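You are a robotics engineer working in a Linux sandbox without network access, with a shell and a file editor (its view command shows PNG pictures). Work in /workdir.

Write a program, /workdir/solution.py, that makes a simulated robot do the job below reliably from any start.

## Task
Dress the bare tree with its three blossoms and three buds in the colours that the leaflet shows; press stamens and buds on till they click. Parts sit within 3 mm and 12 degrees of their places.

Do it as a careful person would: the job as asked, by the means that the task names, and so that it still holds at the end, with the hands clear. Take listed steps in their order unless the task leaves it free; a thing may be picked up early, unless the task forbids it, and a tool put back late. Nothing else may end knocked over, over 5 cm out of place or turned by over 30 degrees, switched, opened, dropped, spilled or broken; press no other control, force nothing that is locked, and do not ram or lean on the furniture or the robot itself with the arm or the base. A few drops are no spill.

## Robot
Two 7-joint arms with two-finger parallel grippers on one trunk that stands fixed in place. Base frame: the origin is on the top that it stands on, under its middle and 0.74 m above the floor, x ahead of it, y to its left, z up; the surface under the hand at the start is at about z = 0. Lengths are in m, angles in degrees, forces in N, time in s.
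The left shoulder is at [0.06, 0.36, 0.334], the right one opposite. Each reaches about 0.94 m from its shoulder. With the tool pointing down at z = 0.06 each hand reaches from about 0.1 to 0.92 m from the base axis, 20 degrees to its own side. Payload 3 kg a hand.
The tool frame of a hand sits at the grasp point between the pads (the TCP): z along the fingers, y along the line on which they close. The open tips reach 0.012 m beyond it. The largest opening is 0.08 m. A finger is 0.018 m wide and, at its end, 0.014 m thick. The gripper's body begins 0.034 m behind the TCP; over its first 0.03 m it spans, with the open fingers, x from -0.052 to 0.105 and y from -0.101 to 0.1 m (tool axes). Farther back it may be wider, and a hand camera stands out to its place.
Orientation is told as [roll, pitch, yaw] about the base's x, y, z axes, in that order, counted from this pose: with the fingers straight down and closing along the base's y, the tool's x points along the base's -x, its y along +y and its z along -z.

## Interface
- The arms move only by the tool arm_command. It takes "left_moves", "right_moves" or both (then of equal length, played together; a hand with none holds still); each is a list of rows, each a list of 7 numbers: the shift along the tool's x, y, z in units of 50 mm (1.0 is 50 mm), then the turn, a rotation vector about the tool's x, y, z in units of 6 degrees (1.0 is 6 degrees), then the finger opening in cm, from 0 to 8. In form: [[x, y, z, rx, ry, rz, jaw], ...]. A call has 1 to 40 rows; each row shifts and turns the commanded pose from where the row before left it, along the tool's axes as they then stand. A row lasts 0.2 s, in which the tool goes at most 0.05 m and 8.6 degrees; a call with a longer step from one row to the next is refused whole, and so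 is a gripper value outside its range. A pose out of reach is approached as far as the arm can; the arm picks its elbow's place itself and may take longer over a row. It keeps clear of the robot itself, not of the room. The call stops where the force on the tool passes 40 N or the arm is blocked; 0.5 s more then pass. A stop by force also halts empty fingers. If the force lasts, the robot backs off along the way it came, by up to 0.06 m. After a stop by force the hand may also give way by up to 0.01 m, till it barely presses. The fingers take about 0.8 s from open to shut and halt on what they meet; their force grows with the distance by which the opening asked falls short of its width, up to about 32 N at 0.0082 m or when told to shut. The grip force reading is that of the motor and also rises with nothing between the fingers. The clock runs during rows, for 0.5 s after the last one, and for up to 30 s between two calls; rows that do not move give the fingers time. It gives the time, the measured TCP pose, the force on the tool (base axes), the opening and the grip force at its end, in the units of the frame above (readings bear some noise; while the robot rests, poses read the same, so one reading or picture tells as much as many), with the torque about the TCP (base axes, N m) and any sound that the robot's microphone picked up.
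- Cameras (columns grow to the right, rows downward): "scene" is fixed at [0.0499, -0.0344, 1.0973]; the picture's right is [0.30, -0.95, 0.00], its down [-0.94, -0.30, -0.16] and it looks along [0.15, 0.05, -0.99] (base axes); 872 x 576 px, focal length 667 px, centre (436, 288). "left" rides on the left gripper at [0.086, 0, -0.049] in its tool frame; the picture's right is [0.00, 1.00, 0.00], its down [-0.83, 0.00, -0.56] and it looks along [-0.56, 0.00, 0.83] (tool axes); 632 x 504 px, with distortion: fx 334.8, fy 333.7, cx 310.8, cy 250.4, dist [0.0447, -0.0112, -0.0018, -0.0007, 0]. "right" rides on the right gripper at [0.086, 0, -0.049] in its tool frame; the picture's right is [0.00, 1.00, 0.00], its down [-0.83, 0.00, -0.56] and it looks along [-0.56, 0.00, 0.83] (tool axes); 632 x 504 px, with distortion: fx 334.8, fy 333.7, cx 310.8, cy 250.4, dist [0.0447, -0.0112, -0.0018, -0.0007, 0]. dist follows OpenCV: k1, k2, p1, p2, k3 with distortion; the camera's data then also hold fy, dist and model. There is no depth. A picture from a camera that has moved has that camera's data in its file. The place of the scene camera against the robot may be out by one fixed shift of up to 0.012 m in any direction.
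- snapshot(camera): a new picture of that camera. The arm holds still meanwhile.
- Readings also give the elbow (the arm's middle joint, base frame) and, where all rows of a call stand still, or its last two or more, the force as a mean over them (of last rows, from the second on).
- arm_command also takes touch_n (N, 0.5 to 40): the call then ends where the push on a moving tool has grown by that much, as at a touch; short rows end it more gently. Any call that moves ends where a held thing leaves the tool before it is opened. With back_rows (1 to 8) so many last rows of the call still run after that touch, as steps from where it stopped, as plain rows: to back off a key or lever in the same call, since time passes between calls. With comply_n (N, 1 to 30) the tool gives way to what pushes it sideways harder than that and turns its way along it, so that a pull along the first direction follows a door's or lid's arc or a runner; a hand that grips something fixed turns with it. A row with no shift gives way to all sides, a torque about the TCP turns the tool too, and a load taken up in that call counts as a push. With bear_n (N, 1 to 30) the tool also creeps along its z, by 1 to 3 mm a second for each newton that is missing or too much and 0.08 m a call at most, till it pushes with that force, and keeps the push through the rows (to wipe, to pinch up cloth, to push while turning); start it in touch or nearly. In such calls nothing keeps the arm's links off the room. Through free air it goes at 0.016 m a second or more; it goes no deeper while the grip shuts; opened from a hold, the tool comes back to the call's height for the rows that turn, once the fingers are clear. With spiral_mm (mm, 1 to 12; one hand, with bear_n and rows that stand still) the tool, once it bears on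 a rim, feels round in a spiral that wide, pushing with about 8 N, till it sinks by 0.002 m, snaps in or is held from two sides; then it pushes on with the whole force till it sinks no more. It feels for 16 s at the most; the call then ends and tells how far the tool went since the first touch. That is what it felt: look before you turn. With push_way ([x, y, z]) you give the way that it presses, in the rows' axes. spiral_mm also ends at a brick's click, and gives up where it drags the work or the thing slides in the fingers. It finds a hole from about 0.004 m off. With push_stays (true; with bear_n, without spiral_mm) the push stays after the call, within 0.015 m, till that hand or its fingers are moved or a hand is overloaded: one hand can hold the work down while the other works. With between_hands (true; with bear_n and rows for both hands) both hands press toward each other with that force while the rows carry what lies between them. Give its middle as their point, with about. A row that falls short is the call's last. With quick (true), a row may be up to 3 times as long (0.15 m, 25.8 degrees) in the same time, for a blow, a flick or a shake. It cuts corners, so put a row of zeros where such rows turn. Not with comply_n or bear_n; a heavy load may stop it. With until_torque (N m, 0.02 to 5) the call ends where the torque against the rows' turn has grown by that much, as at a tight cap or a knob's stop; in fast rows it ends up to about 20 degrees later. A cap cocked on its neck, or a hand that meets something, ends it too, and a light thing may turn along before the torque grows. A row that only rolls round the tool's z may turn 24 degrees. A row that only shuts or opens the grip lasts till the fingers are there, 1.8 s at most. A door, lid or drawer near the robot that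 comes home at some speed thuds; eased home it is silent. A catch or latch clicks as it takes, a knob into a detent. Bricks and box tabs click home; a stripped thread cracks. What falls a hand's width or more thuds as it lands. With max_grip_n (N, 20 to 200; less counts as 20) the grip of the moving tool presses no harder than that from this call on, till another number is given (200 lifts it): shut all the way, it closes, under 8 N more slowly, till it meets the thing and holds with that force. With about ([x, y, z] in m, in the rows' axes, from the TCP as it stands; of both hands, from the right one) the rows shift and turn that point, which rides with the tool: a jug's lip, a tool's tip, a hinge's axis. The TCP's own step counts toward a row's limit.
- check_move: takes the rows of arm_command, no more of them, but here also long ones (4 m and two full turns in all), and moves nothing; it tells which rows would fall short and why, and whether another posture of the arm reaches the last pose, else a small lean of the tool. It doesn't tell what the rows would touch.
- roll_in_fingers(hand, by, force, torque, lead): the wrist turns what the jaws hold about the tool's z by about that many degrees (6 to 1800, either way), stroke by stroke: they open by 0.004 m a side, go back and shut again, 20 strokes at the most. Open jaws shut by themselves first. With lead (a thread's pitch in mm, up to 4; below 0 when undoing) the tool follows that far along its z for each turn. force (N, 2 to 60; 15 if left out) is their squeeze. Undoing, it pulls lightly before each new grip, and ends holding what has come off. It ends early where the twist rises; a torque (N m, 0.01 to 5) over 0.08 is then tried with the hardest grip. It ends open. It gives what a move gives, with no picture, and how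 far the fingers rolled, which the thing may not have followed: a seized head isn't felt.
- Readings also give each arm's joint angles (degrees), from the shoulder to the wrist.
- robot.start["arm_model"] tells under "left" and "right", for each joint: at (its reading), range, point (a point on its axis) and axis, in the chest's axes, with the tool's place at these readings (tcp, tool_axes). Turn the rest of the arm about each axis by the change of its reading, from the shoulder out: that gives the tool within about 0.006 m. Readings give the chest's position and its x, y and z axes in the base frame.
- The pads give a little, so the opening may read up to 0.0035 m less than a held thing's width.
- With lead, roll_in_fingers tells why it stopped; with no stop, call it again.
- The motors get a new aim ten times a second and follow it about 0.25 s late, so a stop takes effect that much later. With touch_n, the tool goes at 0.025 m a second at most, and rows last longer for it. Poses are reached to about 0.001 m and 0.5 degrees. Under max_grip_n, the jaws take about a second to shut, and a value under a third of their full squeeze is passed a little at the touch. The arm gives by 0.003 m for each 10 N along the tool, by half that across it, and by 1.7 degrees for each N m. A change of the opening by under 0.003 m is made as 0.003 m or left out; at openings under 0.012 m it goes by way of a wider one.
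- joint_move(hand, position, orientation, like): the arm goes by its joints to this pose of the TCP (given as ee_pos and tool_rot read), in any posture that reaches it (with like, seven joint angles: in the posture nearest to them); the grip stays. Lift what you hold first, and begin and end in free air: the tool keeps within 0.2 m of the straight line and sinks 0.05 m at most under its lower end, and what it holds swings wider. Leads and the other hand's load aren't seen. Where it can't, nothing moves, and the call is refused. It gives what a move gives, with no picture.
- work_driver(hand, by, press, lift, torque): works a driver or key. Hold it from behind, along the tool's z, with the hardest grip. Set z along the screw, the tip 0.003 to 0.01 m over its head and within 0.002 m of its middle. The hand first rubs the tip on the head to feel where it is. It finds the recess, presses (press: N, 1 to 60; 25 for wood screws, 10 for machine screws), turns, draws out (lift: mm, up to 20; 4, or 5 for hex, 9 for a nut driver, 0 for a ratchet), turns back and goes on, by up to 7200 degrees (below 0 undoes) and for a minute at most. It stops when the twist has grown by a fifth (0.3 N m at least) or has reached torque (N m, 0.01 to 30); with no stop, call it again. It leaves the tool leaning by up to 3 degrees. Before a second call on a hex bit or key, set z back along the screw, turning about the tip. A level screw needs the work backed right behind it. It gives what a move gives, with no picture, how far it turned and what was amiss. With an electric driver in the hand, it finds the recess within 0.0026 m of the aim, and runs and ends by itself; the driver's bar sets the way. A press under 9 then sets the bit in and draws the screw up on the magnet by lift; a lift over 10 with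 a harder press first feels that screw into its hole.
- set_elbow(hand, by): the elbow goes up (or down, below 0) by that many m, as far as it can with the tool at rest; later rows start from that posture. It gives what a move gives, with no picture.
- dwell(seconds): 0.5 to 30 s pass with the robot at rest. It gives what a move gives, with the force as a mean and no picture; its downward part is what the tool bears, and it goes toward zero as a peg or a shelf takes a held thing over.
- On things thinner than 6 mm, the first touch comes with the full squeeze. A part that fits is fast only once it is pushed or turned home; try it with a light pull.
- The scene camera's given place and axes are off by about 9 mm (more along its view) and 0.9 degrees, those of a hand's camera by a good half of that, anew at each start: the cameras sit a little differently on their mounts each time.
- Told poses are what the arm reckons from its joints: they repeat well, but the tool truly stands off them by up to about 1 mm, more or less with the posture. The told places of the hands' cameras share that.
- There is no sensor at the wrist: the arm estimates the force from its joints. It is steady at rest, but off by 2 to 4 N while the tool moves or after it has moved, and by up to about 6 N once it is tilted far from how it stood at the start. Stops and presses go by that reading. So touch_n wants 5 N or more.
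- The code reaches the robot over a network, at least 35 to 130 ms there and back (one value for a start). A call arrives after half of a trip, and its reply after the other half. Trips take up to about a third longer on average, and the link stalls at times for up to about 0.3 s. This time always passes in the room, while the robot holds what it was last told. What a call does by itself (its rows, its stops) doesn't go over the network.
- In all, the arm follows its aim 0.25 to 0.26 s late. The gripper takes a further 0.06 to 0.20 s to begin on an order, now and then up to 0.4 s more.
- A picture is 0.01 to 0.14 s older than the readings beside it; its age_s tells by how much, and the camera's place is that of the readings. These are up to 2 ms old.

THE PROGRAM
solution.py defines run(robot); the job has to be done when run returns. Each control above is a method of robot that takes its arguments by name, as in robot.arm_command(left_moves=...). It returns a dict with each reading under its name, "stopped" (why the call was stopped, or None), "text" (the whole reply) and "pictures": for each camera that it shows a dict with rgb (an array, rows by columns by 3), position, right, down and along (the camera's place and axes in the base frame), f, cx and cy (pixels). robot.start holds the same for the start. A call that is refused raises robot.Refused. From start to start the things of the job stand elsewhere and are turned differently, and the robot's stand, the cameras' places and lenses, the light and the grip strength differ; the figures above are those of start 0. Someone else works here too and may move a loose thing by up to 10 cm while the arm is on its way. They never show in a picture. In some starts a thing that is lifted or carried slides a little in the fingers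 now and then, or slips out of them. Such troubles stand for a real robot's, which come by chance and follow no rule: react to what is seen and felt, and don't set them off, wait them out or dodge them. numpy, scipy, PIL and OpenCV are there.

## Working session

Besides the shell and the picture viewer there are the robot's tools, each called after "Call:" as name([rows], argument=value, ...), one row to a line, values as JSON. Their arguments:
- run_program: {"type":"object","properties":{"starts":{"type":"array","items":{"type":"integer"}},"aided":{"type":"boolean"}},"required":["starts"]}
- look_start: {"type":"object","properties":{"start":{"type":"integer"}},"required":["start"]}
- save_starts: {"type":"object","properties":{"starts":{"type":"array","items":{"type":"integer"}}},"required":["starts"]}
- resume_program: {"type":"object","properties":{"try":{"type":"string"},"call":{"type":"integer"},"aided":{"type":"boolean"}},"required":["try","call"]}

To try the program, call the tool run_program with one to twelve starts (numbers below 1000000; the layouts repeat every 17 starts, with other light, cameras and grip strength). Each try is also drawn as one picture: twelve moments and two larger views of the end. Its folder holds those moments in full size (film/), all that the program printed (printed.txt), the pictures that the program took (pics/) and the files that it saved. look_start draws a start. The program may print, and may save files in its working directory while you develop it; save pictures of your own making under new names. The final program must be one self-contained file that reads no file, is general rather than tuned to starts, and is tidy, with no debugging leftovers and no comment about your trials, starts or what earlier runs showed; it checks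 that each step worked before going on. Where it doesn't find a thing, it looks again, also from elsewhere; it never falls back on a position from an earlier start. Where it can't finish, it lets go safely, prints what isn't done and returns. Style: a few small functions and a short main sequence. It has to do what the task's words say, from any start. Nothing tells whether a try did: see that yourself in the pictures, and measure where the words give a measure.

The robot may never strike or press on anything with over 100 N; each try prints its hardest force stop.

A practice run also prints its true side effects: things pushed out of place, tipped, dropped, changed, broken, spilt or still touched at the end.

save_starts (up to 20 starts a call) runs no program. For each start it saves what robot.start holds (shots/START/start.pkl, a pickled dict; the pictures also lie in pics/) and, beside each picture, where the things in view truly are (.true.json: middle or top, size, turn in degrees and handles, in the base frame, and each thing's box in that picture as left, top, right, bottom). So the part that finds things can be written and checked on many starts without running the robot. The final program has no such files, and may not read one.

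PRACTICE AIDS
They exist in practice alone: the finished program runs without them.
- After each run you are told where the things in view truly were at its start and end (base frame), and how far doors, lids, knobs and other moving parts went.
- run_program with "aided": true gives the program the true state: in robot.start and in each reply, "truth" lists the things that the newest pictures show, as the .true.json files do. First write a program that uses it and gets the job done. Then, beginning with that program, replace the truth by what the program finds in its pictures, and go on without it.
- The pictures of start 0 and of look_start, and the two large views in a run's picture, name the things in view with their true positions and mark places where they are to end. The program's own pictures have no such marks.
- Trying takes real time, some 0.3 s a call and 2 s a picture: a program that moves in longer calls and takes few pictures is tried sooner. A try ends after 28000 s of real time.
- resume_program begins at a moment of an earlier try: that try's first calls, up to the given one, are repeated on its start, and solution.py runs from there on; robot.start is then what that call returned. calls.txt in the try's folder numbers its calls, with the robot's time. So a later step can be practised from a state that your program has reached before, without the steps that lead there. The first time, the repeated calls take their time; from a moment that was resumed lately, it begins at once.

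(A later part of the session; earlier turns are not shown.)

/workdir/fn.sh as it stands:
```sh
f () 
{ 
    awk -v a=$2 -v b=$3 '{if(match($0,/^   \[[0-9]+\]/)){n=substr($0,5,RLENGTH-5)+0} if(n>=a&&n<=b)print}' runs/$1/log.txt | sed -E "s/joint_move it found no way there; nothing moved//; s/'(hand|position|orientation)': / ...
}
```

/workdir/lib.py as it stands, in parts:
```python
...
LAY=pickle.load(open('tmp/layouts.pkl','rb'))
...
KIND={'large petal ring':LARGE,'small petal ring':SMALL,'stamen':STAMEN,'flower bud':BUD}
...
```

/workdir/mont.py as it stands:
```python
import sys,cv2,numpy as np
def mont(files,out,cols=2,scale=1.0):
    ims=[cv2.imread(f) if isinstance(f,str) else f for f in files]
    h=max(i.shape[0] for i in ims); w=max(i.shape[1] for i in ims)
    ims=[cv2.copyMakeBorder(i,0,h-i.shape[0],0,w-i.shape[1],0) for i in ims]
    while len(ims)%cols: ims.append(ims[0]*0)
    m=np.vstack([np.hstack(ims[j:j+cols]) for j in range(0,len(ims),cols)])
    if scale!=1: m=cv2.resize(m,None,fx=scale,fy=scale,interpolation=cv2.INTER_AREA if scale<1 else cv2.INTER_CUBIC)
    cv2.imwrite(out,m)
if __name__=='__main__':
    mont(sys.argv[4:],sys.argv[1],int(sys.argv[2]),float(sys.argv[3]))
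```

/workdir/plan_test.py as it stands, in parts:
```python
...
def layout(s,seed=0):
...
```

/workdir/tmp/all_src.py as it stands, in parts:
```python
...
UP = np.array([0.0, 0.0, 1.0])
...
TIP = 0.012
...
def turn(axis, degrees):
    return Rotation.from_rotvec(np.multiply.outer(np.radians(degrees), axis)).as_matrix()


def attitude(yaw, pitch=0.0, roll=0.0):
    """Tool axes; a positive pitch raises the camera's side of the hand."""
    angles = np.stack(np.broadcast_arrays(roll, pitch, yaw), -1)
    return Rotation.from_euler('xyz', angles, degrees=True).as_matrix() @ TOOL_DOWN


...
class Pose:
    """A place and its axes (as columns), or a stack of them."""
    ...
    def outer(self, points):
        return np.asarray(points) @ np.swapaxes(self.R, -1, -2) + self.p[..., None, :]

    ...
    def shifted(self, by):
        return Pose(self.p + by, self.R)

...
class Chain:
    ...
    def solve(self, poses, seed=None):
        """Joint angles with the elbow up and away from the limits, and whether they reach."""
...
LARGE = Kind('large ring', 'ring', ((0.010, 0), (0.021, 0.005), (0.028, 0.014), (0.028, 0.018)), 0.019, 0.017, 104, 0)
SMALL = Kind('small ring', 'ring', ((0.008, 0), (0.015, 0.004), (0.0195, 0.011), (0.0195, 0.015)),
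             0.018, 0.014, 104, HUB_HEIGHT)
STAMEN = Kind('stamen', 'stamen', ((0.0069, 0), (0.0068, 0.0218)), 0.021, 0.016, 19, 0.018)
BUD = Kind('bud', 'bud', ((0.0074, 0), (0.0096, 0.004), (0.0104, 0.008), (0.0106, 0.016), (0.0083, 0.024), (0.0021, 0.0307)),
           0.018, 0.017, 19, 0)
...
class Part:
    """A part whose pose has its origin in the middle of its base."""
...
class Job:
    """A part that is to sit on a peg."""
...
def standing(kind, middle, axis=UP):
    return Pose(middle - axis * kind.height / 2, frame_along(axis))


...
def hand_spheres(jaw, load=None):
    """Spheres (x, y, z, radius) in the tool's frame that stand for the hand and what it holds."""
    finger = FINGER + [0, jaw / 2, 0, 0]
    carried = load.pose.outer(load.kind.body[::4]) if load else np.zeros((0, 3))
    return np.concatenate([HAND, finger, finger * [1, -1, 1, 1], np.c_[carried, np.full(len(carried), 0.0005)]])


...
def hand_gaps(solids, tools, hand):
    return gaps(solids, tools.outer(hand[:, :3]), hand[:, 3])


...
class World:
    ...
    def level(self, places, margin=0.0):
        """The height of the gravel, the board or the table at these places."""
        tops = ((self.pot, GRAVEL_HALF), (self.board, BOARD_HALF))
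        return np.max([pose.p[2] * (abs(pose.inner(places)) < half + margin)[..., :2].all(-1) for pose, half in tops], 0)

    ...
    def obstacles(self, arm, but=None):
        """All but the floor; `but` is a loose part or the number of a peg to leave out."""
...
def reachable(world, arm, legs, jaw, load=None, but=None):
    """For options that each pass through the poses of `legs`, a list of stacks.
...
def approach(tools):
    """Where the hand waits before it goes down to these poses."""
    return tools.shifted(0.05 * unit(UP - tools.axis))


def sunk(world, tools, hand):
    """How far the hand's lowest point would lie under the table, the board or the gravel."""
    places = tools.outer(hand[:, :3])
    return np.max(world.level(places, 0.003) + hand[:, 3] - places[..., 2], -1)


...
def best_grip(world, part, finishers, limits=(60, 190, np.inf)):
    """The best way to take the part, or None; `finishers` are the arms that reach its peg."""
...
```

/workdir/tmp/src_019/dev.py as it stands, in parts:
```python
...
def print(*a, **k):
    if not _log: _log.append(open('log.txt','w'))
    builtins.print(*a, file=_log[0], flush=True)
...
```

```bash
cd /workdir && . fn.sh; f $(basename runs/020*start5) 475 510; echo; f $(basename runs/020*start7) 232 256; cat plan_test.py
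```

```text
   [475] arm_c right [0.3583, -0.0664, 0.173] [-0.5, -0.1, 130.0] w=0.02   
   [476] arm_c right [0.3583, -0.0664, 0.1729] [-0.5, -0.1, 130.0] w=0.032   
   [477] arm_c right [0.3587, -0.0668, 0.2116] [-0.5, -0.1, 130.0] w=0.032   
sits pink bud on peg 5 [-0.6  1.5 -0. ] 2.2 0.69
RESULT pink bud on peg 5 True
KEPT 478
JOB pink bud on peg 6
GRIP pink bud [ 0.2528 -0.3449  0.0217] [ 0.8674 -0.4963 -0.0375] right regrips 2 cost 607
   [479] arm_c right [0.3586, -0.0669, 0.2112] [-0.5, -0.1, 130.0] w=0.0419   
   [480] joint right [0.3588, -0.0671, 0.25] [-0.5, -0.1, 130.0] w=0.0419 err 0.3 dq 1.0 J [44, -16, 1, 149, 0, 46, -86]  
   [481] joint right [0.2872, -0.3651, 0.0812] [-15.8, 28.4, -46.7] w=0.0419 err 0.5 dq 8.0 J [3, -1, -8, 165, 8, 48, 31]  
still there pink bud [-0.4  1.  -0. ] 0.83
   [483] arm_c right [0.2736, -0.3604, 0.0333] [-15.8, 28.4, -46.5] w=0.0419   
   [484] arm_c right [0.277, -0.361, 0.036] [-15.6, 28.2, -46.5] w=0.0   
   [485] arm_c right [0.277, -0.3612, 0.0356] [-15.7, 28.2, -46.5] w=0.0418   
   [486] arm_c right [0.2838, -0.3647, 0.0774] [-15.9, 28.8, -46.1] w=0.0418   
TROUBLE the fingers missed the pink bud
   [487] joint right [0.3263, -0.4032, 0.0686] [0.5, 65.1, -39.7] w=0.0418 err 0.3 dq 0.5 J [-23, 27, 2, 137, 17, 81, 6]  
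   [489] joint right [0.2548, -0.29, 0.0872] [0.0, 50.0, 100.2] w=0.0418 err 0.5 dq 4.3 J [43, 0, 4, 170, -48, 57, -10]  
measure bud 0.4 0.88
GRIP pink bud [ 0.25   -0.3441  0.0221] [ 0.7403 -0.6664 -0.0882] left regrips 2 cost 704
   [491] arm_c left [0.4002, 0.4002, 0.6199] [0.1, 0.3, -0.1] w=0.0419   
   [492] joint right [0.3995, -0.4002, 0.6202] [0.1, -0.1, 0.1] w=0.0418 err 0.6 dq 0.3 J [-7, -32, 0, 106, 0, 105, -7]  
   [493] joint left [0.4495, 0.0998, 0.4199] [0.2, 0.2, 0.0] w=0.0419 err 0.5 dq 1.4 J [35, -16, -1, 123, 0, 73, 34]  
   [494] joint left [0.2674, -0.3486, 0.0814] [-17.3, -30.4, -45.6] w=0.0419 err 0.4 dq 2.6 J [70, 46, 4, 104, 1, -4, 21]  
still there pink bud [-1.6  3.2 -0. ] 0.58
   [496] arm_c left [0.2707, -0.363, 0.0335] [-17.4, -30.4, -45.6] w=0.0419   
   [497] arm_c left [0.2707, -0.3629, 0.0333] [-17.4, -30.4, -45.5] w=0.0   
   [498] arm_c left [0.2707, -0.3629, 0.0333] [-17.4, -30.4, -45.5] w=0.0416   
   [499] arm_c left [0.2669, -0.3491, 0.0808] [-17.4, -30.4, -45.5] w=0.0416   
TROUBLE the fingers missed the pink bud
   [500] joint left [0.4499, 0.1004, 0.4196] [0.0, 0.0, -0.1] w=0.0416 err 0.6 dq 1.7 J [35, -17, -2, 124, 0, 73, 34]  
   [501] joint left [0.3997, 0.3998, 0.62] [0.0, -0.1, -0.1] w=0.0416 err 0.4 dq 0.2 J [-7, -32, 0, 106, 0, 105, -7]  
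   [502] joint right [0.3354, -0.3806, 0.068] [0.0, 65.1, -19.9] w=0.0418 err 0.8 dq 0.8 J [-11, 28, 0, 133, 8, 83, 3]  
   [504] joint right [0.2502, -0.291, 0.0871] [-0.1, 49.9, 100.1] w=0.0418 err 0.4 dq 6.0 J [41, 0, 5, 170, -48, 56, -10]  
measure bud 0.0 0.88
GRIP pink bud [ 0.2454 -0.3407  0.0226] [ 0.6623 -0.7435 -0.0932] right regrips 1 cost 143
   [506] arm_c right [0.2504, -0.2911, 0.0872] [-0.1, 49.9, 99.9] w=0.0347   
   [507] joint right [0.2716, -0.3694, 0.07] [0.0, 52.0, -48.2] w=0.0347 err 0.5 dq 0.5 J [-21, 11, 2, 158, 25, 61, 6]  
still there pink bud [-1.   0.5  0. ] 0.97
   [509] arm_c right [0.2564, -0.353, 0.0249] [0.0, 52.1, -48.3] w=0.0347   
   [510] arm_c right [0.2565, -0.3531, 0.0248] [0.0, 52.1, -48.3] w=0.0196   

   [232] arm_c left [0.2392, -0.1132, 0.1373] [-0.9, -0.8, -19.9] w=0.0376  stopped in row 3 (left hand): it sank and bears again, or is held from two sides; the comm 
  spiral [-0.5  0.4 -2.2] stopped in row 3 (left hand): it sank and bears again, or is held from two sides; the commanded pose is now the measured one
   [233] arm_c left [0.2392, -0.1132, 0.1374] [-0.9, -0.8, -19.9] w=0.0495   
   [234] arm_c left [0.2387, -0.1127, 0.1837] [-0.9, -0.8, -19.9] w=0.0495   
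sits red small ring on peg 3 [ 0.3 -0.1  0.2] 0.9 0.93
RESULT red small ring on peg 3 True
KEPT 235
JOB yellow stamen on peg 1
   [236] joint left [0.3991, 0.4001, 0.6207] [-0.2, -0.1, 0.1] w=0.0495 err 1.1 dq 0.3 J [-6, -32, 0, 106, 0, 105, -7]  
   [237] joint right [0.4342, -0.2833, 0.0654] [0.3, 65.0, -79.8] w=0.0497 err 0.3 dq 1.2 J [-18, 26, 7, 140, 62, 68, 15]  
   [239] joint right [0.3762, -0.277, 0.0683] [-1.5, 61.9, -81.2] w=0.0497 err 0.5 dq 0.8 J [-17, 19, 7, 151, 63, 64, 12]  
   [240] joint right [0.4241, -0.2275, 0.1071] [-0.2, 19.9, -80.1] w=0.0497 err 0.6 dq 1.9 J [14, 2, 4, 156, 48, 27, 54]  
measure stamen 0.2 0.94
measure bud 0.2 0.91
GRIP yellow stamen [ 0.4117 -0.2043  0.0167] [ 0.8768 -0.4808  0.0012] right regrips 2 cost 260
   [242] arm_c right [0.4242, -0.2276, 0.1071] [-0.2, 20.0, -80.0] w=0.0277   
   [243] joint right [0.4206, -0.209, 0.0739] [0.0, 13.3, 151.2] w=0.0277 err 0.3 dq 4.3 J [25, 10, -8, 156, -59, 10, -76]  
still there yellow stamen [-0.3  0.1 -0. ] 0.93
   [245] arm_c right [0.425, -0.2122, 0.0243] [0.0, 13.3, 151.0] w=0.0277  stopped in row 10 (right hand): the force on the tool changed by as much as was asked; the 
   [246] arm_c right [0.425, -0.2121, 0.0244] [0.0, 13.3, 151.0] w=0.0277   
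   [247] arm_c right [0.4217, -0.2093, 0.0735] [-0.2, 12.6, 151.5] w=0.0277   
TROUBLE the fingers missed the yellow stamen
   [248] joint right [0.4042, -0.1953, 0.1061] [0.1, 19.8, 140.1] w=0.0277 err 0.1 dq 5.7 J [32, 2, -8, 158, -58, 21, -60]  
   [250] joint right [0.4041, -0.2009, 0.163] [-12.9, 22.1, 123.1] w=0.0277 err 0.4 dq 0.3 J [19, -12, 5, 164, -60, 21, -46]  
   [251] joint right [0.4199, -0.2093, 0.1089] [0.1, 4.8, -0.2] w=0.0277 err 0.3 dq 3.4 J [19, 2, 4, 155, 4, 27, 19]  
measure stamen 0.2 0.82
measure bud 0.7 0.92
GRIP yellow stamen [ 0.4107 -0.2041  0.0189] [ 0.8694 -0.4747 -0.137 ] right regrips 2 cost 266
   [253] arm_c right [0.4197, -0.2094, 0.1088] [0.1, 4.8, 0.0] w=0.0277   
   [254] joint right [0.4343, -0.2383, 0.1171] [-6.5, 8.7, -0.6] w=0.0277 err 0.7 dq 1.6 J [18, 3, 1, 150, -6, 37, 24]  
   [255] joint right [0.4195, -0.2092, 0.0732] [0.1, 13.1, 151.5] w=0.0277 err 0.7 dq 3.5 J [26, 10, -9, 156, -58, 9, -77]  
still there yellow stamen [ 1.2 -0.6 -0. ] 0.77
from lib import *
import sys,time
class Fake:
    class Refused(Exception): pass
    def __init__(s,n):
        s.start=pickle.load(open(f'shots/{n%17}/start.pkl','rb')); s.moves=0
    def joint_move(s,hand,position,orientation,like):
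        s.moves+=1
        return {'stopped':None,hand+'_ee_pos':position,hand+'_tool_rot':orientation,hand+'_joint angles':like}
def layout(s,seed=0):
    r=Fake(s); st=dict(r.start); w=World([Arm(r,n,st) for n in('left','right')]); T=LAY[s]
    lf=np.array([t for t in T if 'leaflet' in t['name']][0]['centre']); b=np.array(([t['centre'] for t in T if 'board' in t['name']]+[{12:[.35,-.03,0],13:[.3,.02,0],14:[.35,.07,0]}.get(s)])[0])
    lf0=np.array([t for t in LAY[0] if 'leaflet' in t['name']][0]['centre'])
    w.board=level_pose(*b[:2],0.009); w.pot=level_pose(b[0]-0.03,b[1],0.046); w.panel=Pose(W[17]['panel'][0]-lf0+lf,np.eye(3))
    rng=np.random.default_rng(seed+s)
    for t in T:
        if t['name'] in KIND:
            k=KIND[t['name']]; ax=true_axis(t)
            if k.family=='ring' and t['tilt']>5:
                off=np.array(t['centre'])-b; e=abs(off[:2])-BOARD_HALF[:2]; i=e.argmax(); d=np.zeros(3); d[i]=np.sign(off[i]); ax=UP*np.cos(np.radians(t['tilt']))+d*np.sin(np.radians(t['tilt']))
            elif t['tilt']==90 and seed: ax=turn(UP,rng.uniform(0,360))@ax
            w.loose.append(Part(k,'x',standing(k,np.array(t['centre']),ax),True))
    for a in w.arms: a.swing(a.parking,a.parked_joints[0])
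    return r,w
import lib
G=lib.__dict__; orig=G['travel']
def tv(world,arm,goal,joints):
    try: orig(world,arm,goal,joints)
    except Trouble as e:
        obs=world.obstacles(arm)+world.floor(); hand=hand_spheres(max(arm.jaw,arm.width),arm.load)
        for nm,q,told in(('from',arm.joints,arm.pose),('to  ',joints,goal)):
            pts,_,t=arm.chain.forward(q[None])
            H=np.array([hand_gaps([o],t,hand)[0] for o in obs]); L=np.array([link_gaps([o],arm,q[None])[0] for o in obs])
            print('  ',arm.name,nm,np.round(told.p,3),np.round(Rotation.from_matrix(told.R@TOOL_DOWN).as_euler('xyz',degrees=True)).astype(int),np.round(q).astype(int),f'hand {H.min()*1000:.0f}',np.round(obs[H.argmin()].pose.p,2),f'link {L.min()*1000:.0f}',np.round(obs[L.argmin()].pose.p,2))
        raise
G['travel']=tv
if __name__=='__main__':
  for s in map(int,sys.argv[2:]):
    r,w=layout(s,int(sys.argv[1])); t0=time.time(); out=[]
    for job in [Job(p,k,'x') for k in(LARGE,SMALL,STAMEN) for p in range(3)]+[Job(p,BUD,'x') for p in(3,4,5)]:
        fin=[a for a in w.arms if ways_to_peg(w,a,job)]
        part=[p for p in w.loose if p.kind is job.kind][0]; line=f"{job.kind.name[:2]}{job.peg}[{''.join(a.name[0] for a in fin)}]"
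        for a in w.arms: a.dead_ends=[]
        for it in range(6):
            try:
                for a in w.arms: a.snap=lambda:None; a.look=lambda:None; a.jaw=0.04; a.state[a.name+'_width']=0.04
                look_twice(w,part.middle)
                g=best_grip(w,part,fin)
                if not g: line+=f' NOGRIP{part.middle}'; w.loose.remove(part); break
                a=g.arm; line+=f' {a.name[0]}{g.cost:.0f}'
                a.jaw=g.jaw; go(w,a,approach(g.tool),g.joints); w.loose.remove(part); a.load=g.load; a.jaw=0; a.state[a.name+'_width']=g.widths[0]
                if g.regrips==0:
                    go(w,a,*ways_to_peg(w,a,job)[0]); a.load=None; break
                tool,j,part=best_way_down(w,a,fin); go(w,a,approach(tool),j); a.load=None; w.loose.append(part)
            except Trouble as e:
                line+=f' TROUBLE {e} {part.middle}'
                if part not in w.loose: w.loose.append(part)
                for a in w.arms: a.load=None
        if part in w.loose: w.loose.remove(part); line+=' FAILED'
        w.done.append(job); out.append(line)
    print(s,f'{time.time()-t0:.0f}s',r.moves,' | '.join(out),flush=True)
```

```bash
cd /workdir && . fn.sh; f 020_start4 318 334 150; echo ...; f 020_start4 378 395 150; echo ...;  f 020_start4 545 590 150
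```

```text
   [318] arm_c right [0.2841, 0.0724, 0.1665] [0.1, 1.0, -150.0] w=0.0128  stopped in row 3 (right hand): it sank and bears again, or is held from two
  spiral [-0.7 -0.6 -1.8] stopped in row 3 (right hand): it sank and bears again, or is held from two sides; the commanded pose is now the measured on
   [319] arm_c right [0.284, 0.0724, 0.1665] [0.0, 1.0, -150.0] w=0.0128   
   [320] arm_c right [0.284, 0.0724, 0.1664] [0.1, 1.0, -150.0] w=0.0247   
   [321] arm_c right [0.2839, 0.0723, 0.2029] [0.0, 1.0, -150.0] w=0.0247   
sits yellow stamen on peg 2 [-0.7 -0.4  0.7] 2.4 0.8
RESULT yellow stamen on peg 2 True
KEPT 322
JOB yellow stamen on peg 3
   [323] joint right [0.3998, -0.4003, 0.6196] [-0.1, 0.0, 0.1] w=0.0247 err 0.5 dq 0.9 J [-8, -32, 1, 106, 0, 105, -7]  
   [324] joint left [0.278, -0.0151, 0.2293] [13.3, 30.5, -145.9] w=0.0499 err 0.8 dq 2.5 J [63, -11, 5, 150, -48, 44, -45]  
   [325] joint left [0.2037, 0.0049, 0.1073] [0.1, 19.9, -160.2] w=0.0499 err 0.6 dq 8.4 J [64, 2, 6, 156, -44, 30, -49]  
   [327] joint left [0.1967, 0.0232, 0.1626] [-0.1, 4.9, -20.0] w=0.0499 err 0.7 dq 1.3 J [66, -12, 1, 160, 7, 35, 42]  
measure stamen 0.3 0.9
TROUBLE no hand can take the yellow stamen
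   [329] joint left [0.1932, 0.0113, 0.1584] [0.1, 4.8, 0.0] w=0.0499 err 0.5 dq 4.5 J [65, -10, 4, 159, 10, 32, 60]  
   [331] joint left [0.2077, -0.003, 0.1037] [-0.2, 19.9, -140.1] w=0.0499 err 0.4 dq 1.2 J [73, 6, -1, 151, -32, 36, -40]  
measure stamen 0.2 0.91
TROUBLE no hand can take the yellow stamen
   [333] joint left [0.2035, 0.0038, 0.1032] [-0.1, 19.9, -160.2] w=0.0499 err 0.1 dq 1.0 J [72, 3, -2, 155, -44, 29, -49]  
...
   [378] joint left [0.1951, 0.022, 0.1585] [0.1, 4.8, -20.0] w=0.0499 err 0.5 dq 0.5 J [67, -11, 0, 160, 6, 34, 42]  
measure stamen 0.2 0.9
TROUBLE no hand can take the yellow stamen
   [380] joint left [0.1951, 0.0219, 0.1586] [0.1, 4.8, -20.1] w=0.0499 err 0.4 dq 0.5 J [68, -11, 0, 160, 6, 34, 42]  
   [382] joint left [0.2037, 0.0036, 0.1043] [0.0, 20.2, -160.1] w=0.0499 err 0.5 dq 6.6 J [66, 3, 4, 155, -45, 30, -48]  
measure stamen 0.4 0.89
TROUBLE no hand can take the yellow stamen
RESULT yellow stamen on peg 3 False
KEPT 383
JOB pink bud on peg 4
GRIP pink bud [ 0.157  -0.208   0.0115] [ 0.9705  0.2378 -0.0402] right regrips 1 cost 196
   [384] arm_c right [0.4008, -0.4001, 0.6198] [-0.1, 0.0, 0.1] w=0.0356   
   [385] joint left [0.2176, 0.031, 0.1657] [10.3, 19.3, -154.5] w=0.0499 err 0.5 dq 1.0 J [64, -14, 2, 165, -46, 26, -49]  
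   [386] joint left [0.3992, 0.4003, 0.6202] [-0.1, 0.0, 0.1] w=0.0499 err 0.9 dq 0.3 J [-6, -32, 0, 106, 0, 105, -6]  
   [387] joint right [0.1943, -0.1987, 0.0656] [0.0, 52.1, 13.8] w=0.0356 err 0.9 dq 3.1 J [31, 13, 5, 157, 19, 62, 6]  
still there pink bud [-0.4  0.2 -0. ] 0.97
   [389] arm_c right [0.1735, -0.2038, 0.0219] [0.0, 51.7, 13.8] w=0.0356  stopped in row 11 (right hand): the force on the tool changed by as much as
   [390] arm_c right [0.1736, -0.2039, 0.022] [0.1, 51.7, 13.8] w=0.0356   
   [391] arm_c right [0.1951, -0.1986, 0.0657] [0.0, 52.2, 13.7] w=0.0356   
TROUBLE the fingers missed the pink bud
   [392] joint right [0.2327, -0.2549, 0.0583] [0.4, 65.0, -39.9] w=0.0356 err 0.4 dq 0.4 J [-4, 19, 4, 158, 39, 66, 3]  
   [394] joint right [0.1814, -0.139, 0.1218] [2.5, 50.0, 78.0] w=0.0356 err 0.5 dq 2.7 J [64, 7, 2, 149, -7, 74, -6]  
   [395] joint right [0.1831, -0.1413, 0.0766] [0.0, 50.2, 79.7] w=0.0356 err 0.5 dq 4.4 J [64, 14, 3, 149, -11, 67, -3]  
measure bud 0.0 0.95
GRIP pink bud [ 0.1571 -0.2079  0.0107] [0.9739 0.2248 0.03  ] right regrips 1 cost 183
...
   [545] arm_c right [0.3613, -0.0383, 0.153] [-0.3, -0.4, 70.0] w=0.0196   HEARD snap
  press -0.3 [ 1.6 -1.9  8. ] True
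   [546] arm_c right [0.3614, -0.0382, 0.153] [-0.4, -0.4, 70.1] w=0.0196   
   [547] arm_c right [0.3614, -0.0383, 0.1529] [0.1, -0.4, 70.1] w=0.0317   
   [548] arm_c right [0.3609, -0.039, 0.1917] [0.1, -0.4, 70.1] w=0.0317   
sits pink bud on peg 6 [0.5 0.6 0.1] 0.9 0.71
RESULT pink bud on peg 6 True
KEPT 549
JOB yellow stamen on peg 3
   [550] joint right [0.4001, -0.4002, 0.6201] [0.1, -0.2, 0.0] w=0.0317 err 0.2 dq 0.2 J [-7, -32, 0, 106, 0, 105, -7]  
   [551] joint left [0.1947, 0.0218, 0.159] [-0.1, 5.1, -19.9] w=0.0427 err 0.7 dq 0.2 J [68, -11, -1, 160, 7, 34, 42]  
   [553] joint left [0.2031, 0.004, 0.1038] [-0.1, 19.9, -160.3] w=0.0427 err 0.4 dq 6.2 J [67, 3, 4, 155, -45, 29, -49]  
measure stamen 0.1 0.95
TROUBLE no hand can take the yellow stamen
   [555] joint left [0.2067, -0.0031, 0.1033] [-0.1, 19.8, -139.9] w=0.0427 err 0.8 dq 7.6 J [67, 6, 5, 151, -33, 36, -39]  
   [557] joint left [0.1937, 0.0119, 0.1585] [0.1, 5.0, 0.0] w=0.0427 err 0.8 dq 2.0 J [67, -10, 1, 159, 9, 32, 61]  
measure stamen 0.2 0.94
TROUBLE no hand can take the yellow stamen
   [559] joint left [0.1937, 0.0118, 0.1584] [0.2, 5.0, -0.1] w=0.0427 err 0.7 dq 2.0 J [67, -10, 1, 159, 9, 32, 60]  
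   [561] joint left [0.2037, 0.004, 0.1036] [0.0, 20.0, -160.1] w=0.0427 err 0.4 dq 7.5 J [66, 3, 5, 155, -45, 29, -48]  
measure stamen 0.2 0.96
TROUBLE no hand can take the yellow stamen
   [563] joint left [0.2037, 0.004, 0.1036] [0.1, 20.0, -160.0] w=0.0427 err 0.4 dq 7.5 J [66, 3, 5, 155, -45, 29, -48]  
   [565] joint left [0.2005, 0.0319, 0.1593] [0.1, 5.0, -39.7] w=0.0427 err 0.6 dq 0.4 J [66, -12, 0, 161, 4, 36, 24]  
measure stamen 0.2 0.92
TROUBLE no hand can take the yellow stamen
   [567] joint left [0.2005, 0.0318, 0.1592] [0.2, 5.1, -39.9] w=0.0427 err 0.5 dq 0.2 J [66, -11, 0, 161, 4, 36, 23]  
   [569] joint left [0.203, 0.004, 0.1042] [-0.1, 20.1, -160.4] w=0.0427 err 0.4 dq 7.1 J [66, 3, 5, 155, -45, 30, -49]  
measure stamen 0.3 0.9
GRIP yellow stamen [0.2327 0.0047 0.0148] [-0.7665  0.6421  0.0157] left regrips 2 cost 509
   [571] arm_c left [0.2034, 0.0041, 0.1042] [-0.1, 20.0, -160.2] w=0.0337   
   [572] joint left [0.2156, 0.0127, 0.1804] [1.4, -12.8, -10.2] w=0.0337 err 0.4 dq 5.0 J [60, -14, 8, 162, -21, 28, 76]  
   [573] joint left [0.2151, 0.0129, 0.0743] [1.4, -12.7, -10.4] w=0.0337 err 0.6 dq 0.9 J [69, 8, -8, 158, -53, 12, 103]  
still there yellow stamen [-0.1 -0.2 -0. ] 0.71
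   [575] arm_c left [0.2209, 0.012, 0.0246] [1.4, -12.6, -10.4] w=0.0337   
   [576] arm_c left [0.2208, 0.012, 0.0246] [1.4, -12.6, -10.4] w=0.0124   
   [577] arm_c left [0.2154, 0.0126, 0.0741] [1.4, -12.6, -10.4] w=0.0124   
   [578] joint left [0.2151, 0.013, 0.1202] [1.4, -12.6, -10.4] w=0.0124 err 0.5 dq 7.3 J [71, -2, -7, 161, -38, 18, 90]  
   [579] joint left [0.2247, -0.19, 0.1063] [3.7, -12.0, -37.6] w=0.0124 err 0.4 dq 0.8 J [80, 23, -6, 127, -20, 24, 55]  
   [580] joint left [0.3149, -0.2069, 0.0766] [0.1, -14.1, -30.3] w=0.0124 err 0.3 dq 2.0 J [72, 32, -6, 119, -16, 19, 52]  
   [581] arm_c left [0.3207, -0.21, 0.033] [0.1, -14.1, -30.2] w=0.0124   
   [582] arm_c left [0.3203, -0.2102, 0.0252] [0.1, -14.1, -30.3] w=0.0124   
   [583] arm_c left [0.3203, -0.2102, 0.0251] [0.1, -14.1, -30.3] w=0.0245   
   [584] arm_c left [0.3146, -0.207, 0.0754] [0.1, -14.1, -30.3] w=0.0245   
   [585] joint left [0.3144, -0.2066, 0.3294] [0.2, -14.1, -30.3] w=0.0245 err 0.7 dq 0.8 J [69, 7, -2, 113, -11, 49, 44]  
   [586] joint left [0.3994, 0.4003, 0.6201] [0.1, 0.1, -0.2] w=0.0245 err 0.7 dq 0.4 J [-6, -32, 0, 106, 0, 105, -7]  
   [587] joint right [0.3837, -0.2335, 0.0821] [0.2, 49.9, -19.6] w=0.0317 err 0.5 dq 1.9 J [5, 21, 5, 135, 22, 71, 13]  
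   [589] joint right [0.3221, -0.2116, 0.1074] [-0.1, 4.9, 0.0] w=0.0317 err 0.8 dq 2.4 J [27, -9, 3, 171, 7, 23, 23]  
measure stamen 0.1 0.87
GRIP yellow stamen [ 0.3378 -0.2201  0.015 ] [-0.86    0.4889  0.1466] right regrips 1 cost 141
```

```bash
cd /workdir && OMP_NUM_THREADS=1 python - <<'E'
from lib import *
for s in range(17):
    T=LAY[s]
    b=[t['centre'] for t in T if 'board' in t['name']]
    print(s,np.round(b[0][:2],2) if b else None,' '.join(f"{t['name'].split()[0][:2]}({t['centre'][0]:.2f},{t['centre'][1]:.2f},{t['tilt']:.0f})" for t in T if t['name'] in KIND))
E
```

```text
0 [ 0.35 -0.13] la(0.39,0.26,31) sm(0.30,0.04,0) la(0.48,-0.06,0) sm(0.14,0.07,0) la(0.43,0.13,0) sm(0.56,0.15,0) st(0.12,-0.26,90) fl(0.53,-0.41,90) st(0.45,-0.30,90) fl(0.49,-0.28,90) st(0.53,-0.15,90) fl(0.28,-0.31,90)
1 [0.35 0.02] la(0.31,0.25,0) la(0.48,0.21,0) sm(0.48,0.34,0) la(0.22,0.28,0) sm(0.29,0.44,0) st(0.22,-0.08,90) fl(0.23,-0.18,90) st(0.44,0.14,90) fl(0.21,-0.04,90) st(0.49,-0.00,90) fl(0.17,-0.28,90) sm(0.09,0.14,0)
2 [0.35 0.07] la(0.35,0.25,0) sm(0.21,0.40,0) la(0.48,0.10,0) sm(0.28,0.50,0) sm(0.62,0.34,0) st(0.22,-0.29,90) fl(0.45,-0.08,90) st(0.47,-0.28,90) fl(0.18,-0.09,90) st(0.49,-0.11,90) fl(0.22,-0.24,90) la(0.17,0.22,0)
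3 [0.35 0.02] la(0.48,-0.00,0) sm(0.27,0.28,0) la(0.32,0.45,0) sm(0.58,0.32,0) la(0.19,0.18,31) sm(0.40,0.27,0) st(0.34,-0.35,90) fl(0.37,-0.33,90) st(0.18,-0.23,180) fl(0.31,-0.20,90) st(0.43,0.10,90) fl(0.47,-0.24,90)
4 [0.35 0.07] la(0.48,0.27,0) sm(0.19,0.21,36) la(0.47,0.16,0) sm(0.35,0.46,38) la(0.19,0.30,32) sm(0.28,0.26,0) st(0.30,-0.29,90) fl(0.52,-0.05,90) st(0.19,-0.15,90) fl(0.21,-0.31,90) st(0.22,0.01,90) fl(0.17,-0.20,90)
5 [ 0.35 -0.03] la(0.35,0.18,0) sm(0.24,0.31,0) la(0.29,0.41,0) sm(0.44,0.08,0) la(0.17,-0.13,0) sm(0.40,0.40,0) st(0.40,-0.20,90) fl(0.43,-0.12,90) st(0.47,-0.29,90) fl(0.27,-0.40,90) st(0.38,-0.43,90) fl(0.27,-0.35,90)
6 [0.35 0.07] la(0.32,0.51,0) sm(0.49,0.32,0) sm(0.42,0.46,27) la(0.17,0.46,0) sm(0.37,0.36,0) st(0.49,-0.03,90) st(0.45,-0.06,90) fl(0.21,-0.30,90) la(0.10,0.23,0) fl(0.38,-0.16,90) st(0.29,-0.30,90) fl(0.53,-0.22,90)
7 [ 0.3  -0.03] la(0.45,0.38,0) sm(0.32,0.32,0) la(0.37,0.15,0) sm(0.26,0.14,0) la(0.19,0.17,0) sm(0.22,0.25,0) st(0.42,-0.21,90) fl(0.33,-0.30,90) st(0.13,-0.15,90) fl(0.37,-0.21,90) st(0.17,-0.14,90) fl(0.43,-0.06,90)
8 [0.35 0.07] la(0.24,0.51,0) sm(0.21,0.39,0) la(0.27,0.29,0) sm(0.49,0.09,0) la(0.37,0.54,0) sm(0.41,0.32,0) st(0.25,-0.31,90) fl(0.52,-0.27,90) st(0.20,-0.14,90) fl(0.46,-0.31,90) st(0.44,-0.10,90) fl(0.42,-0.18,90)
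9 [ 0.35 -0.03] la(0.48,0.06,0) sm(0.20,0.36,41) la(0.41,0.39,0) sm(0.19,0.28,27) la(0.30,0.16,0) sm(0.45,0.19,0) st(0.47,-0.15,90) fl(0.33,-0.32,90) st(0.50,-0.01,90) fl(0.41,-0.38,90) st(0.18,-0.12,90) fl(0.25,-0.25,90)
10 [ 0.35 -0.03] la(0.45,0.41,0) sm(0.06,0.23,0) la(0.59,0.29,0) sm(0.46,0.04,0) la(0.15,0.12,0) sm(0.32,0.34,0) st(0.40,-0.43,90) fl(0.39,-0.37,90) st(0.18,-0.09,90) fl(0.14,-0.22,90) st(0.32,-0.43,90) fl(0.22,-0.15,90)
11 [ 0.35 -0.03] la(0.14,0.10,0) sm(0.44,0.07,0) la(0.29,0.40,0) sm(0.38,0.34,0) la(0.04,0.20,0) sm(0.44,0.15,0) st(0.27,-0.40,90) fl(0.42,-0.16,90) st(0.43,-0.12,90) fl(0.48,-0.30,90) st(0.21,-0.34,90) fl(0.53,-0.36,90)
12 None la(0.47,0.29,0) sm(0.09,0.16,0) la(0.39,0.32,0) sm(0.43,0.07,0) la(0.30,0.19,0) sm(0.27,0.37,0) st(0.49,-0.27,90) fl(0.37,-0.41,90) st(0.17,-0.20,90) fl(0.25,-0.20,90) st(0.31,-0.23,90) fl(0.49,-0.37,90)
13 None la(0.30,0.23,0) sm(0.21,0.28,0) la(0.42,0.32,0) sm(0.14,0.13,30) la(0.11,0.22,0) sm(0.40,0.39,0) st(0.30,-0.32,90) fl(0.34,-0.26,90) st(0.40,-0.24,90) fl(0.35,-0.34,90) st(0.25,-0.38,90) fl(0.18,-0.24,90)
14 None la(0.35,0.28,0) sm(0.31,0.46,30) la(0.40,0.50,0) sm(0.22,0.23,0) la(0.19,0.40,24) sm(0.47,0.25,0) st(0.17,-0.13,90) fl(0.45,-0.30,90) st(0.20,-0.14,90) fl(0.40,-0.30,90) st(0.46,-0.25,90) fl(0.21,0.01,90)
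15 [0.35 0.07] la(0.35,0.28,0) sm(0.47,0.45,0) la(0.47,0.17,0) sm(0.52,0.37,0) la(0.36,0.52,0) sm(0.28,0.32,0) st(0.46,-0.17,90) fl(0.49,-0.22,90) st(0.33,-0.30,90) fl(0.23,-0.30,90) st(0.33,-0.11,90) fl(0.22,-0.02,90)
16 [ 0.35 -0.03] la(0.28,0.19,0) sm(0.20,0.30,0) la(0.44,0.12,0) sm(0.40,0.36,35) la(0.16,-0.13,0) sm(0.48,0.04,0) st(0.42,-0.40,90) fl(0.25,-0.24,90) st(0.20,-0.40,90) fl(0.29,-0.38,90) st(0.42,-0.14,90) fl(0.39,-0.30,90)
```

```bash
cd /workdir && grep -h -B3 -A1 "stopped in row" runs/0{19,20}*/log.txt | grep -v spiral | grep -A2 -B2 "force on the tool changed" | grep -A3 "still there" | cut -c1-190; grep -c . runs/020_start0/log.txt; grep -h "depth" runs/020*/log.txt | cut -c1-60 | paste - - - 
```

```text
still there pink bud [0.  0.1 0. ] 0.98
   [469] t=760.7 arm_c right [0.2818, -0.313, 0.0291] [-0.9, 57.5, -49.8] F[1.9, 0.4, 1.2] w=0.042  stopped in row 10 (right hand): the force on the tool changed by as much as was asked; the
   [470] t=761.4 arm_c right [0.2818, -0.3131, 0.0291] [-0.9, 57.6, -49.8] F[2.0, 0.6, 1.2] w=0.042   
--
--
still there pink bud [-0.4  0.2 -0. ] 0.97
   [389] t=661.3 arm_c right [0.1735, -0.2038, 0.0219] [0.0, 51.7, 13.8] F[0.6, 0.0, 1.2] w=0.0356  stopped in row 11 (right hand): the force on the tool changed by as much as was asked; the
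   [390] t=662.1 arm_c right [0.1736, -0.2039, 0.022] [0.1, 51.7, 13.8] F[0.5, -0.1, 1.2] w=0.0356   
--
--
still there yellow stamen [-0.3  0.1 -0. ] 0.93
   [245] t=383.7 arm_c right [0.425, -0.2122, 0.0243] [0.0, 13.3, 151.0] F[-0.4, 0.4, 0.9] w=0.0277  stopped in row 10 (right hand): the force on the tool changed by as much as was asked; th
   [246] t=384.5 arm_c right [0.425, -0.2121, 0.0244] [0.0, 13.3, 151.0] F[-0.4, 0.4, 0.9] w=0.0277   
--
644
  depth [ 0.3 -0.6 21.2] [-0.2 -0.3  0.7]	  depth [ 0.6  0.3 -1.1] [-0.9 -0.6  1.1]	  depth [-0.4  0.4 22.4] [ 0.5 -1.9  2.8]
  depth [-0.1 -0.  -0.4] [0.  1.3 1.6]	  depth [0.2 0.  9.4] [-0.6 -0.3  1.7]	  depth [-0.  -0.6 -0.1] [-0.4  1.8  3.1]
  depth [-0.1 -0.3  4.1] [-0.6 -0.8  0.4]	  depth [-0.2 -0.4  3.7] [-0.8  0.3  1.7]	  depth [ 0.5 -0.3  3.7] [-2.8 -3.2  1.8]
  depth [-0.3  0.2  4.2] [-0.2 -0.3  0.1]	  depth [ 0.4  0.3 -0.4] [-0.6  0.9 -0.6]	  depth [-0.1  0.2  4.6] [-1.7  0.7 -0.7]
  depth [ 0.7  0.1 -1.1] [-3.4 -1.8  0.3]	  depth [-0.2 -0.1 -0.5] [-1.5 -1.8 -0.2]	  depth [-0.4 -0.4 -0.4] [-1.2 -1.7 -0.4]
  depth [0.1 0.3 9.9] [-0.6 -0.8  0.6]	  depth [ 0.1 -0.1 -0.2] [-0.7 -2.9  1.3]	  depth [-0.6  0.1  7.6] [-0.4  0.5  0.4]
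  depth [0.  0.3 3.5] [-1.   0.   2.1]	  depth [-0.2 -0.7  3.5] [-0.4 -0.5  1.1]	  depth [ 0.3 -1.   6.1] [-1.  -0.8  0.8]
  depth [0.1 0.  0.6] [ 1.3 -0.6 -0.2]	  depth [ 0.3  0.7 -0.2] [0.8 0.1 0.9]	  depth [-0.2  0.2  4. ] [-1.5 -2.9  0.2]
  depth [ 0.6 -0.4  1.3] [0.1 0.  1.6]	  depth [-0.4 -0.1 -0.2] [-0.4 -0.1  1.4]	  depth [ 0.7 -0.1 -1.2] [0.1 1.1 0.6]
  depth [-0.1  0.3 -0.6] [-0.1 -0.2  0.1]	  depth [ 0.2 -0.1 -1.1] [ 0.4 -1.7 -0.6]	  depth [ 0.1  0.4 -1.2] [-1.1 -0.8 -0.5]
  depth [-0.4  0.   4.1] [-0.5 -0.6  0.6]	  depth [-0.4  0.1  3.1] [-1.7 -0.8 -0.5]	  depth [ 0.7  0.4 -0.1] [-0.1  0.2 -1.2]
  depth [-0.1  0.4  0.1] [ 0.   0.3 -0.3]	  depth [-0.4  0.6 -0.1] [-1.3 -0.6 -2.3]	  depth [-0.2  0.1 -0.3] [ 0.7 -0.7 -0.2]
  depth [-0.4  0.6 -0.7] [2.5 0.1 3.5]	  depth [ 0.4 -0.5  0. ] [ 2.6 -0.7  0.9]	  depth [ 0.2 -0.1 -0.6] [ 2.1 -0.4  1.9]
  depth [-0.2 -0.  -0.8] [-0.3  1.8  1.2]	  depth [ 0.3 -0.6 -0.2] [ 1.5 -0.2  2.3]	  depth [-0.2 -0.6  9.2] [3.8 0.6 2.4]
  depth [0.2 0.  4.7] [-0.9  0.5  1.7]	  depth [-0.1  0.3  4.3] [ 0.3 -0.6  1.9]	  depth [-0.3 -0.1  1.3] [ 0.7 -0.1  0.6]
  depth [-1.   0.7  4.1] [-0.3  0.2  1.9]	  depth [0.2 0.  6.9] [0.8 0.1 2.3]	  depth [ 0.1 -0.4  5.2] [ 1.2 -0.8  1.9]
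```

```bash
cd /workdir && cat > grip_map.py <<'E'
from plan_test import *
import sys
def dressed(s):
    r,w=layout(s,0); w.loose=[]
    w.done=[Job(p,k,'x') for k in(LARGE,SMALL) for p in range(3)]+[Job(p,STAMEN,'x') for p in range(2)]
    return w
if __name__=='__main__':
    s=int(sys.argv[1]); w=dressed(s); print('pot',w.pot.p)
    kind={'s':STAMEN,'b':BUD}[sys.argv[2]]
    t0=time.time(); n=0
    for dy in (-0.19,-0.15,-0.1,-0.05,0,0.05):
        line=''
        for dx in (-0.2,-0.16,-0.13,-0.11,-0.09,0,0.09,0.11,0.14):
            if abs(dx)<0.08 and abs(dy)<0.14: line+='  ....... '; continue
            c=[]
            for a in (0,45,90,135):
                m=w.pot.p+[dx,dy,0]; m[2]=w.level(m)+kind.radius
                p=Part(kind,'x',standing(kind,m,turn(UP,a)@[1,0,0]),True); w.loose=[p]
                g=best_grip(w,p,w.arms); n+=1
                c.append('X' if not g else str(min(int(g.cost/100),9)))
            line+='   '+' '.join(c)
        print(f'{dy:5.2f}',line,flush=True)
    print((time.time()-t0)/n)
E
export OMP_NUM_THREADS=1; (python grip_map.py 4 s > tmp/m4.txt &  python grip_map.py 7 s > tmp/m7.txt; wait); cat tmp/m4.txt tmp/m7.txt
```

```text
Still running in the background as job /tmp/bash_jobs.1000/c635c6e07d53 (pid 5363).
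```

```bash
cd /workdir && cat tmp/m4.txt tmp/m7.txt
```

```text
pot [0.32  0.07  0.046]
-0.19    1 2 3 2   2 2 1 2   3 3 3 3   2 2 2 2   2 2 2 2   3 2 2 2   2 2 2 2   2 2 2 2   2 2 2 2
-0.15    2 3 3 2   2 2 3 2   3 3 3 3   2 2 2 3   3 3 3 3   5 5 4 4   2 3 3 2   3 2 2 2   2 2 3 2
-0.10    3 3 3 3   3 2 3 2   3 4 4 4   3 3 3 3   X 5 X X  .......    2 2 4 4   3 3 3 3   4 3 4 3
-0.05    3 3 4 3   3 3 4 2   4 5 4 4   4 4 4 4   6 X X X  .......    2 4 4 4   3 4 4 4   3 3 3 3
pot [ 0.27  -0.03   0.046]
-0.19    3 2 3 3   3 3 2 4   4 5 5 5   2 3 3 3   2 3 2 3   3 3 2 2   2 2 2 2   2 2 2 2   2 2 3 2
-0.15    3 2 3 3   2 2 3 3   3 5 4 6   2 3 3 4   4 4 4 4   4 6 4 5   2 3 3 2   2 2 2 2   2 2 3 2
-0.10    2 3 3 2   3 3 3 3   4 6 4 5   5 5 X 6   X X X X  .......    2 2 4 4   4 3 3 3   4 3 4 3
-0.05    5 5 5 4   4 5 5 4   5 X 5 X   5 6 7 6   X X X X  .......    2 4 4 4   4 4 4 4   3 3 4 3
```

```bash
cd /workdir && kill -- -$(cat /tmp/bash_jobs.1000/c635c6e07d53/pid); export OMP_NUM_THREADS=1; cat > tmp/bf.py <<'E'
from grip_map import *
s=int(sys.argv[1]); w=dressed(s); rng=np.random.default_rng(0)
for dx,dy in ((-0.09,-0.06),(-0.1,-0.1)):
    m=w.pot.p+[dx,dy,0]; m[2]=w.level(m)+0.007
    for arm in w.arms:
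        t0=time.time(); N=30000
        yaw,pitch,roll,sl=rng.uniform([0,-65,-40,-0.008],[360,70,40,0.008],(N,4)).T
        tools=Pose(m+sl[:,None]*attitude(yaw)[...,0],attitude(yaw,pitch,roll))
        lift=sunk(w,tools,np.vstack([hand_spheres(0.03),hand_spheres(0.014)]))+0.0015
        tools=tools.shifted(np.maximum(lift,0)[:,None]*UP); t1=time.time()
        tips=tools.outer([[-0.009,0,TIP],[0.009,0,TIP]])[...,2].min(-1); bite=m[2]-tips-0.007*abs(tools.R[:,2,1])
        hg=hand_gaps(w.obstacles(arm),tools,hand_spheres(0.03)); t2=time.time()
        ok=np.flatnonzero((hg>0)&(bite>-0.001))
        room,j=reachable(w,arm,[approach(tools[ok]),tools[ok]],0.03)
        q,reached=arm.chain.solve(tools[ok])
        g=ok[room>0]
        print(m,arm.name,'bite',(bite>-0.001).sum(),'hand',len(ok),'ik',reached.sum(),'all',len(g),f'{t1-t0:.1f} {t2-t1:.1f} {time.time()-t2:.1f}')
        for k in np.argsort(-room)[:min(6,len(g))]: print('    ',np.round([yaw[ok[k]],pitch[ok[k]],roll[ok[k]],sl[ok[k]]*1000,room[k]*1000,bite[ok[k]]*1000]),np.round(j[k]))
        if len(ok): print('   hand-only',np.round(np.c_[yaw,pitch,roll][ok[:12]]).tolist())
E
PYTHONPATH=. python tmp/bf.py 4 > tmp/b4.txt & PYTHONPATH=. python tmp/bf.py 7 > tmp/b7.txt; wait; cat tmp/b4.txt tmp/b7.txt
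```

```text
Traceback (most recent call last):
  File "/workdir/tmp/bf.py", line 1, in <module>
    from grip_map import *
  File "/workdir/grip_map.py", line 1, in <module>
    from plan_test import *
  File "/workdir/plan_test.py", line 1, in <module>
    from lib import *
  File "/workdir/lib.py", line 3, in <module>
    exec(compile(src,'all_src','exec'))
    ~~~~^^^^^^^^^^^^^^^^^^^^^^^^^^^^^^^
  File "all_src", line 12, in <module>
    def draw(p,pose,bodies,half=40,scale=3,col=(255,255,0),centre=None):
    ^^^^^^^^^^
ModuleNotFoundError: No module named 'cv2'
Traceback (most recent call last):
  File "/workdir/tmp/bf.py", line 1, in <module>
    from grip_map import *
  File "/workdir/grip_map.py", line 1, in <module>
    from plan_test import *
  File "/workdir/plan_test.py", line 1, in <module>
    from lib import *
  File "/workdir/lib.py", line 3, in <module>
    exec(compile(src,'all_src','exec'))
    ~~~~^^^^^^^^^^^^^^^^^^^^^^^^^^^^^^^
  File "all_src", line 12, in <module>
    def draw(p,pose,bodies,half=40,scale=3,col=(255,255,0),centre=None):
    ^^^^^^^^^^
ModuleNotFoundError: No module named 'cv2'
```

```bash
cd /workdir && export OMP_NUM_THREADS=1; cp tmp/bf.py bf.py; python bf.py 4 > tmp/b4.txt & python bf.py 7 > tmp/b7.txt; wait; cat tmp/b4.txt tmp/b7.txt
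```

```text
[0.23  0.01  0.016] left bite 2075 hand 92 ik 76 all 1 1.5 9.7 0.1
     [215.  42.   7.  -8.   2.   3.] [ 87.  15.  -6. 146. -56.  49. -18.]
   hand-only [[163.0, 50.0, 12.0], [20.0, -33.0, 4.0], [215.0, 44.0, 5.0], [335.0, -35.0, -4.0], [346.0, -25.0, 8.0], [350.0, -32.0, -9.0], [352.0, -25.0, 6.0], [210.0, 56.0, -8.0], [359.0, -19.0, -4.0], [355.0, -29.0, -3.0], [12.0, -24.0, -4.0], [349.0, -27.0, -1.0]]
[0.23  0.01  0.016] right bite 1992 hand 81 ik 79 all 0 1.4 9.4 0.1
   hand-only [[349.0, -19.0, 5.0], [350.0, -25.0, 4.0], [158.0, 48.0, 8.0], [353.0, -20.0, 9.0], [0.0, -28.0, -12.0], [342.0, -31.0, 7.0], [347.0, -28.0, 0.0], [338.0, -34.0, -4.0], [358.0, -29.0, -10.0], [346.0, -30.0, 0.0], [4.0, -30.0, 10.0], [334.0, -28.0, 7.0]]
[ 0.22  -0.03   0.016] left bite 4067 hand 386 ik 383 all 27 1.1 9.2 0.4
     [241.  18.  12.  -6.   6.  -0.] [ 80.  14.  -7. 145. -41.  32. -11.]
     [250.  22.  12.  -7.   5.  -0.] [ 81.  16.  -6. 141. -34.  40.  -7.]
     [249.  19.   9.  -7.   5.   2.] [ 79.  15.  -5. 142. -29.  37. -13.]
     [238.  22.  11.  -0.   4.  -0.] [ 80.  14.  -6. 144. -40.  36. -14.]
     [240.  20.   9.  -2.   4.   2.] [ 79.  14.  -6. 144. -35.  34. -17.]
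     [234.  21.  10.   0.   3.  -0.] [ 80.  13.  -6. 145. -42.  33. -16.]
   hand-only [[348.0, -35.0, -12.0], [43.0, -20.0, 1.0], [216.0, 51.0, 1.0], [192.0, 48.0, -15.0], [32.0, -20.0, 4.0], [35.0, -24.0, -3.0], [353.0, -26.0, -9.0], [349.0, -24.0, -8.0], [37.0, -28.0, 4.0], [22.0, -34.0, 1.0], [4.0, -28.0, -5.0], [267.0, 34.0, 16.0]]
[ 0.22  -0.03   0.016] right bite 4113 hand 440 ik 297 all 14 1.0 9.0 0.5
     [ 25. -11.   8.   7.   4.   1.] [ 69.   7.  -2. 170.   6. -12.  36.]
     [ 22. -10.  -4.   7.   3.   3.] [ 67.   6.  -6. 161. -47.  12.  85.]
     [ 19. -13.  10.   2.   2.  -0.] [ 72.   8.  -3. 171.  11. -15.  38.]
     [ 9. -7. -9.  7.  1.  0.] [ 69.   6.  -3. 158. -28.  22.  84.]
     [ 12. -17.  11.  -4.   1.  -1.] [ 89.  11. -15. 171.  19. -20.  42.]
     [149.  20. -10.  -6.   1.  -0.] [ 71.   6.  -4. 158. -70.  22. -18.]
   hand-only [[26.0, -21.0, -0.0], [18.0, -34.0, 0.0], [239.0, 28.0, 6.0], [265.0, 29.0, 14.0], [38.0, -34.0, 6.0], [39.0, -34.0, -7.0], [15.0, -20.0, -7.0], [29.0, -26.0, -1.0], [20.0, -15.0, -10.0], [249.0, 27.0, 6.0], [50.0, -33.0, -12.0], [22.0, -34.0, 13.0]]
[ 0.18  -0.09   0.016] left bite 2075 hand 58 ik 58 all 0 1.6 9.3 0.1
   hand-only [[20.0, -33.0, 4.0], [215.0, 44.0, 5.0], [346.0, -25.0, 8.0], [352.0, -25.0, 6.0], [359.0, -19.0, -4.0], [12.0, -24.0, -4.0], [207.0, 49.0, 4.0], [6.0, -29.0, 12.0], [359.0, -23.0, 1.0], [24.0, -33.0, 5.0], [348.0, -28.0, 11.0], [350.0, -26.0, 9.0]]
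[ 0.18  -0.09   0.016] right bite 1992 hand 54 ik 14 all 0 1.3 8.5 0.1
   hand-only [[350.0, -25.0, 4.0], [353.0, -20.0, 9.0], [4.0, -30.0, 10.0], [26.0, -32.0, -2.0], [354.0, -22.0, 5.0], [8.0, -23.0, 9.0], [351.0, -23.0, 6.0], [202.0, 50.0, 7.0], [28.0, -30.0, -5.0], [4.0, -28.0, 3.0], [3.0, -24.0, 3.0], [4.0, -28.0, -1.0]]
[ 0.17  -0.13   0.016] left bite 4067 hand 195 ik 195 all 2 1.2 8.9 0.2
     [147.  30.  -9.   4.   2.   1.] [ 94.  20. -13. 137. -67.  27. -65.]
     [147.  25.  -5.  -3.   0.   3.] [ 94.  20. -15. 139. -65.  18. -70.]
   hand-only [[345.0, -29.0, 2.0], [353.0, -26.0, -9.0], [349.0, -24.0, -8.0], [4.0, -28.0, -5.0], [358.0, -28.0, 8.0], [337.0, -34.0, 6.0], [30.0, -11.0, 1.0], [13.0, -21.0, -10.0], [356.0, -32.0, 12.0], [11.0, -23.0, -7.0], [5.0, -32.0, -1.0], [359.0, -19.0, -11.0]]
[ 0.17  -0.13   0.016] right bite 4113 hand 283 ik 46 all 0 1.3 8.7 0.3
   hand-only [[26.0, -21.0, -0.0], [18.0, -34.0, 0.0], [39.0, -34.0, -7.0], [15.0, -20.0, -7.0], [346.0, -32.0, 2.0], [29.0, -26.0, -1.0], [20.0, -15.0, -10.0], [346.0, -36.0, 10.0], [50.0, -33.0, -12.0], [5.0, -34.0, -5.0], [39.0, -22.0, -6.0], [149.0, 33.0, -10.0]]
```

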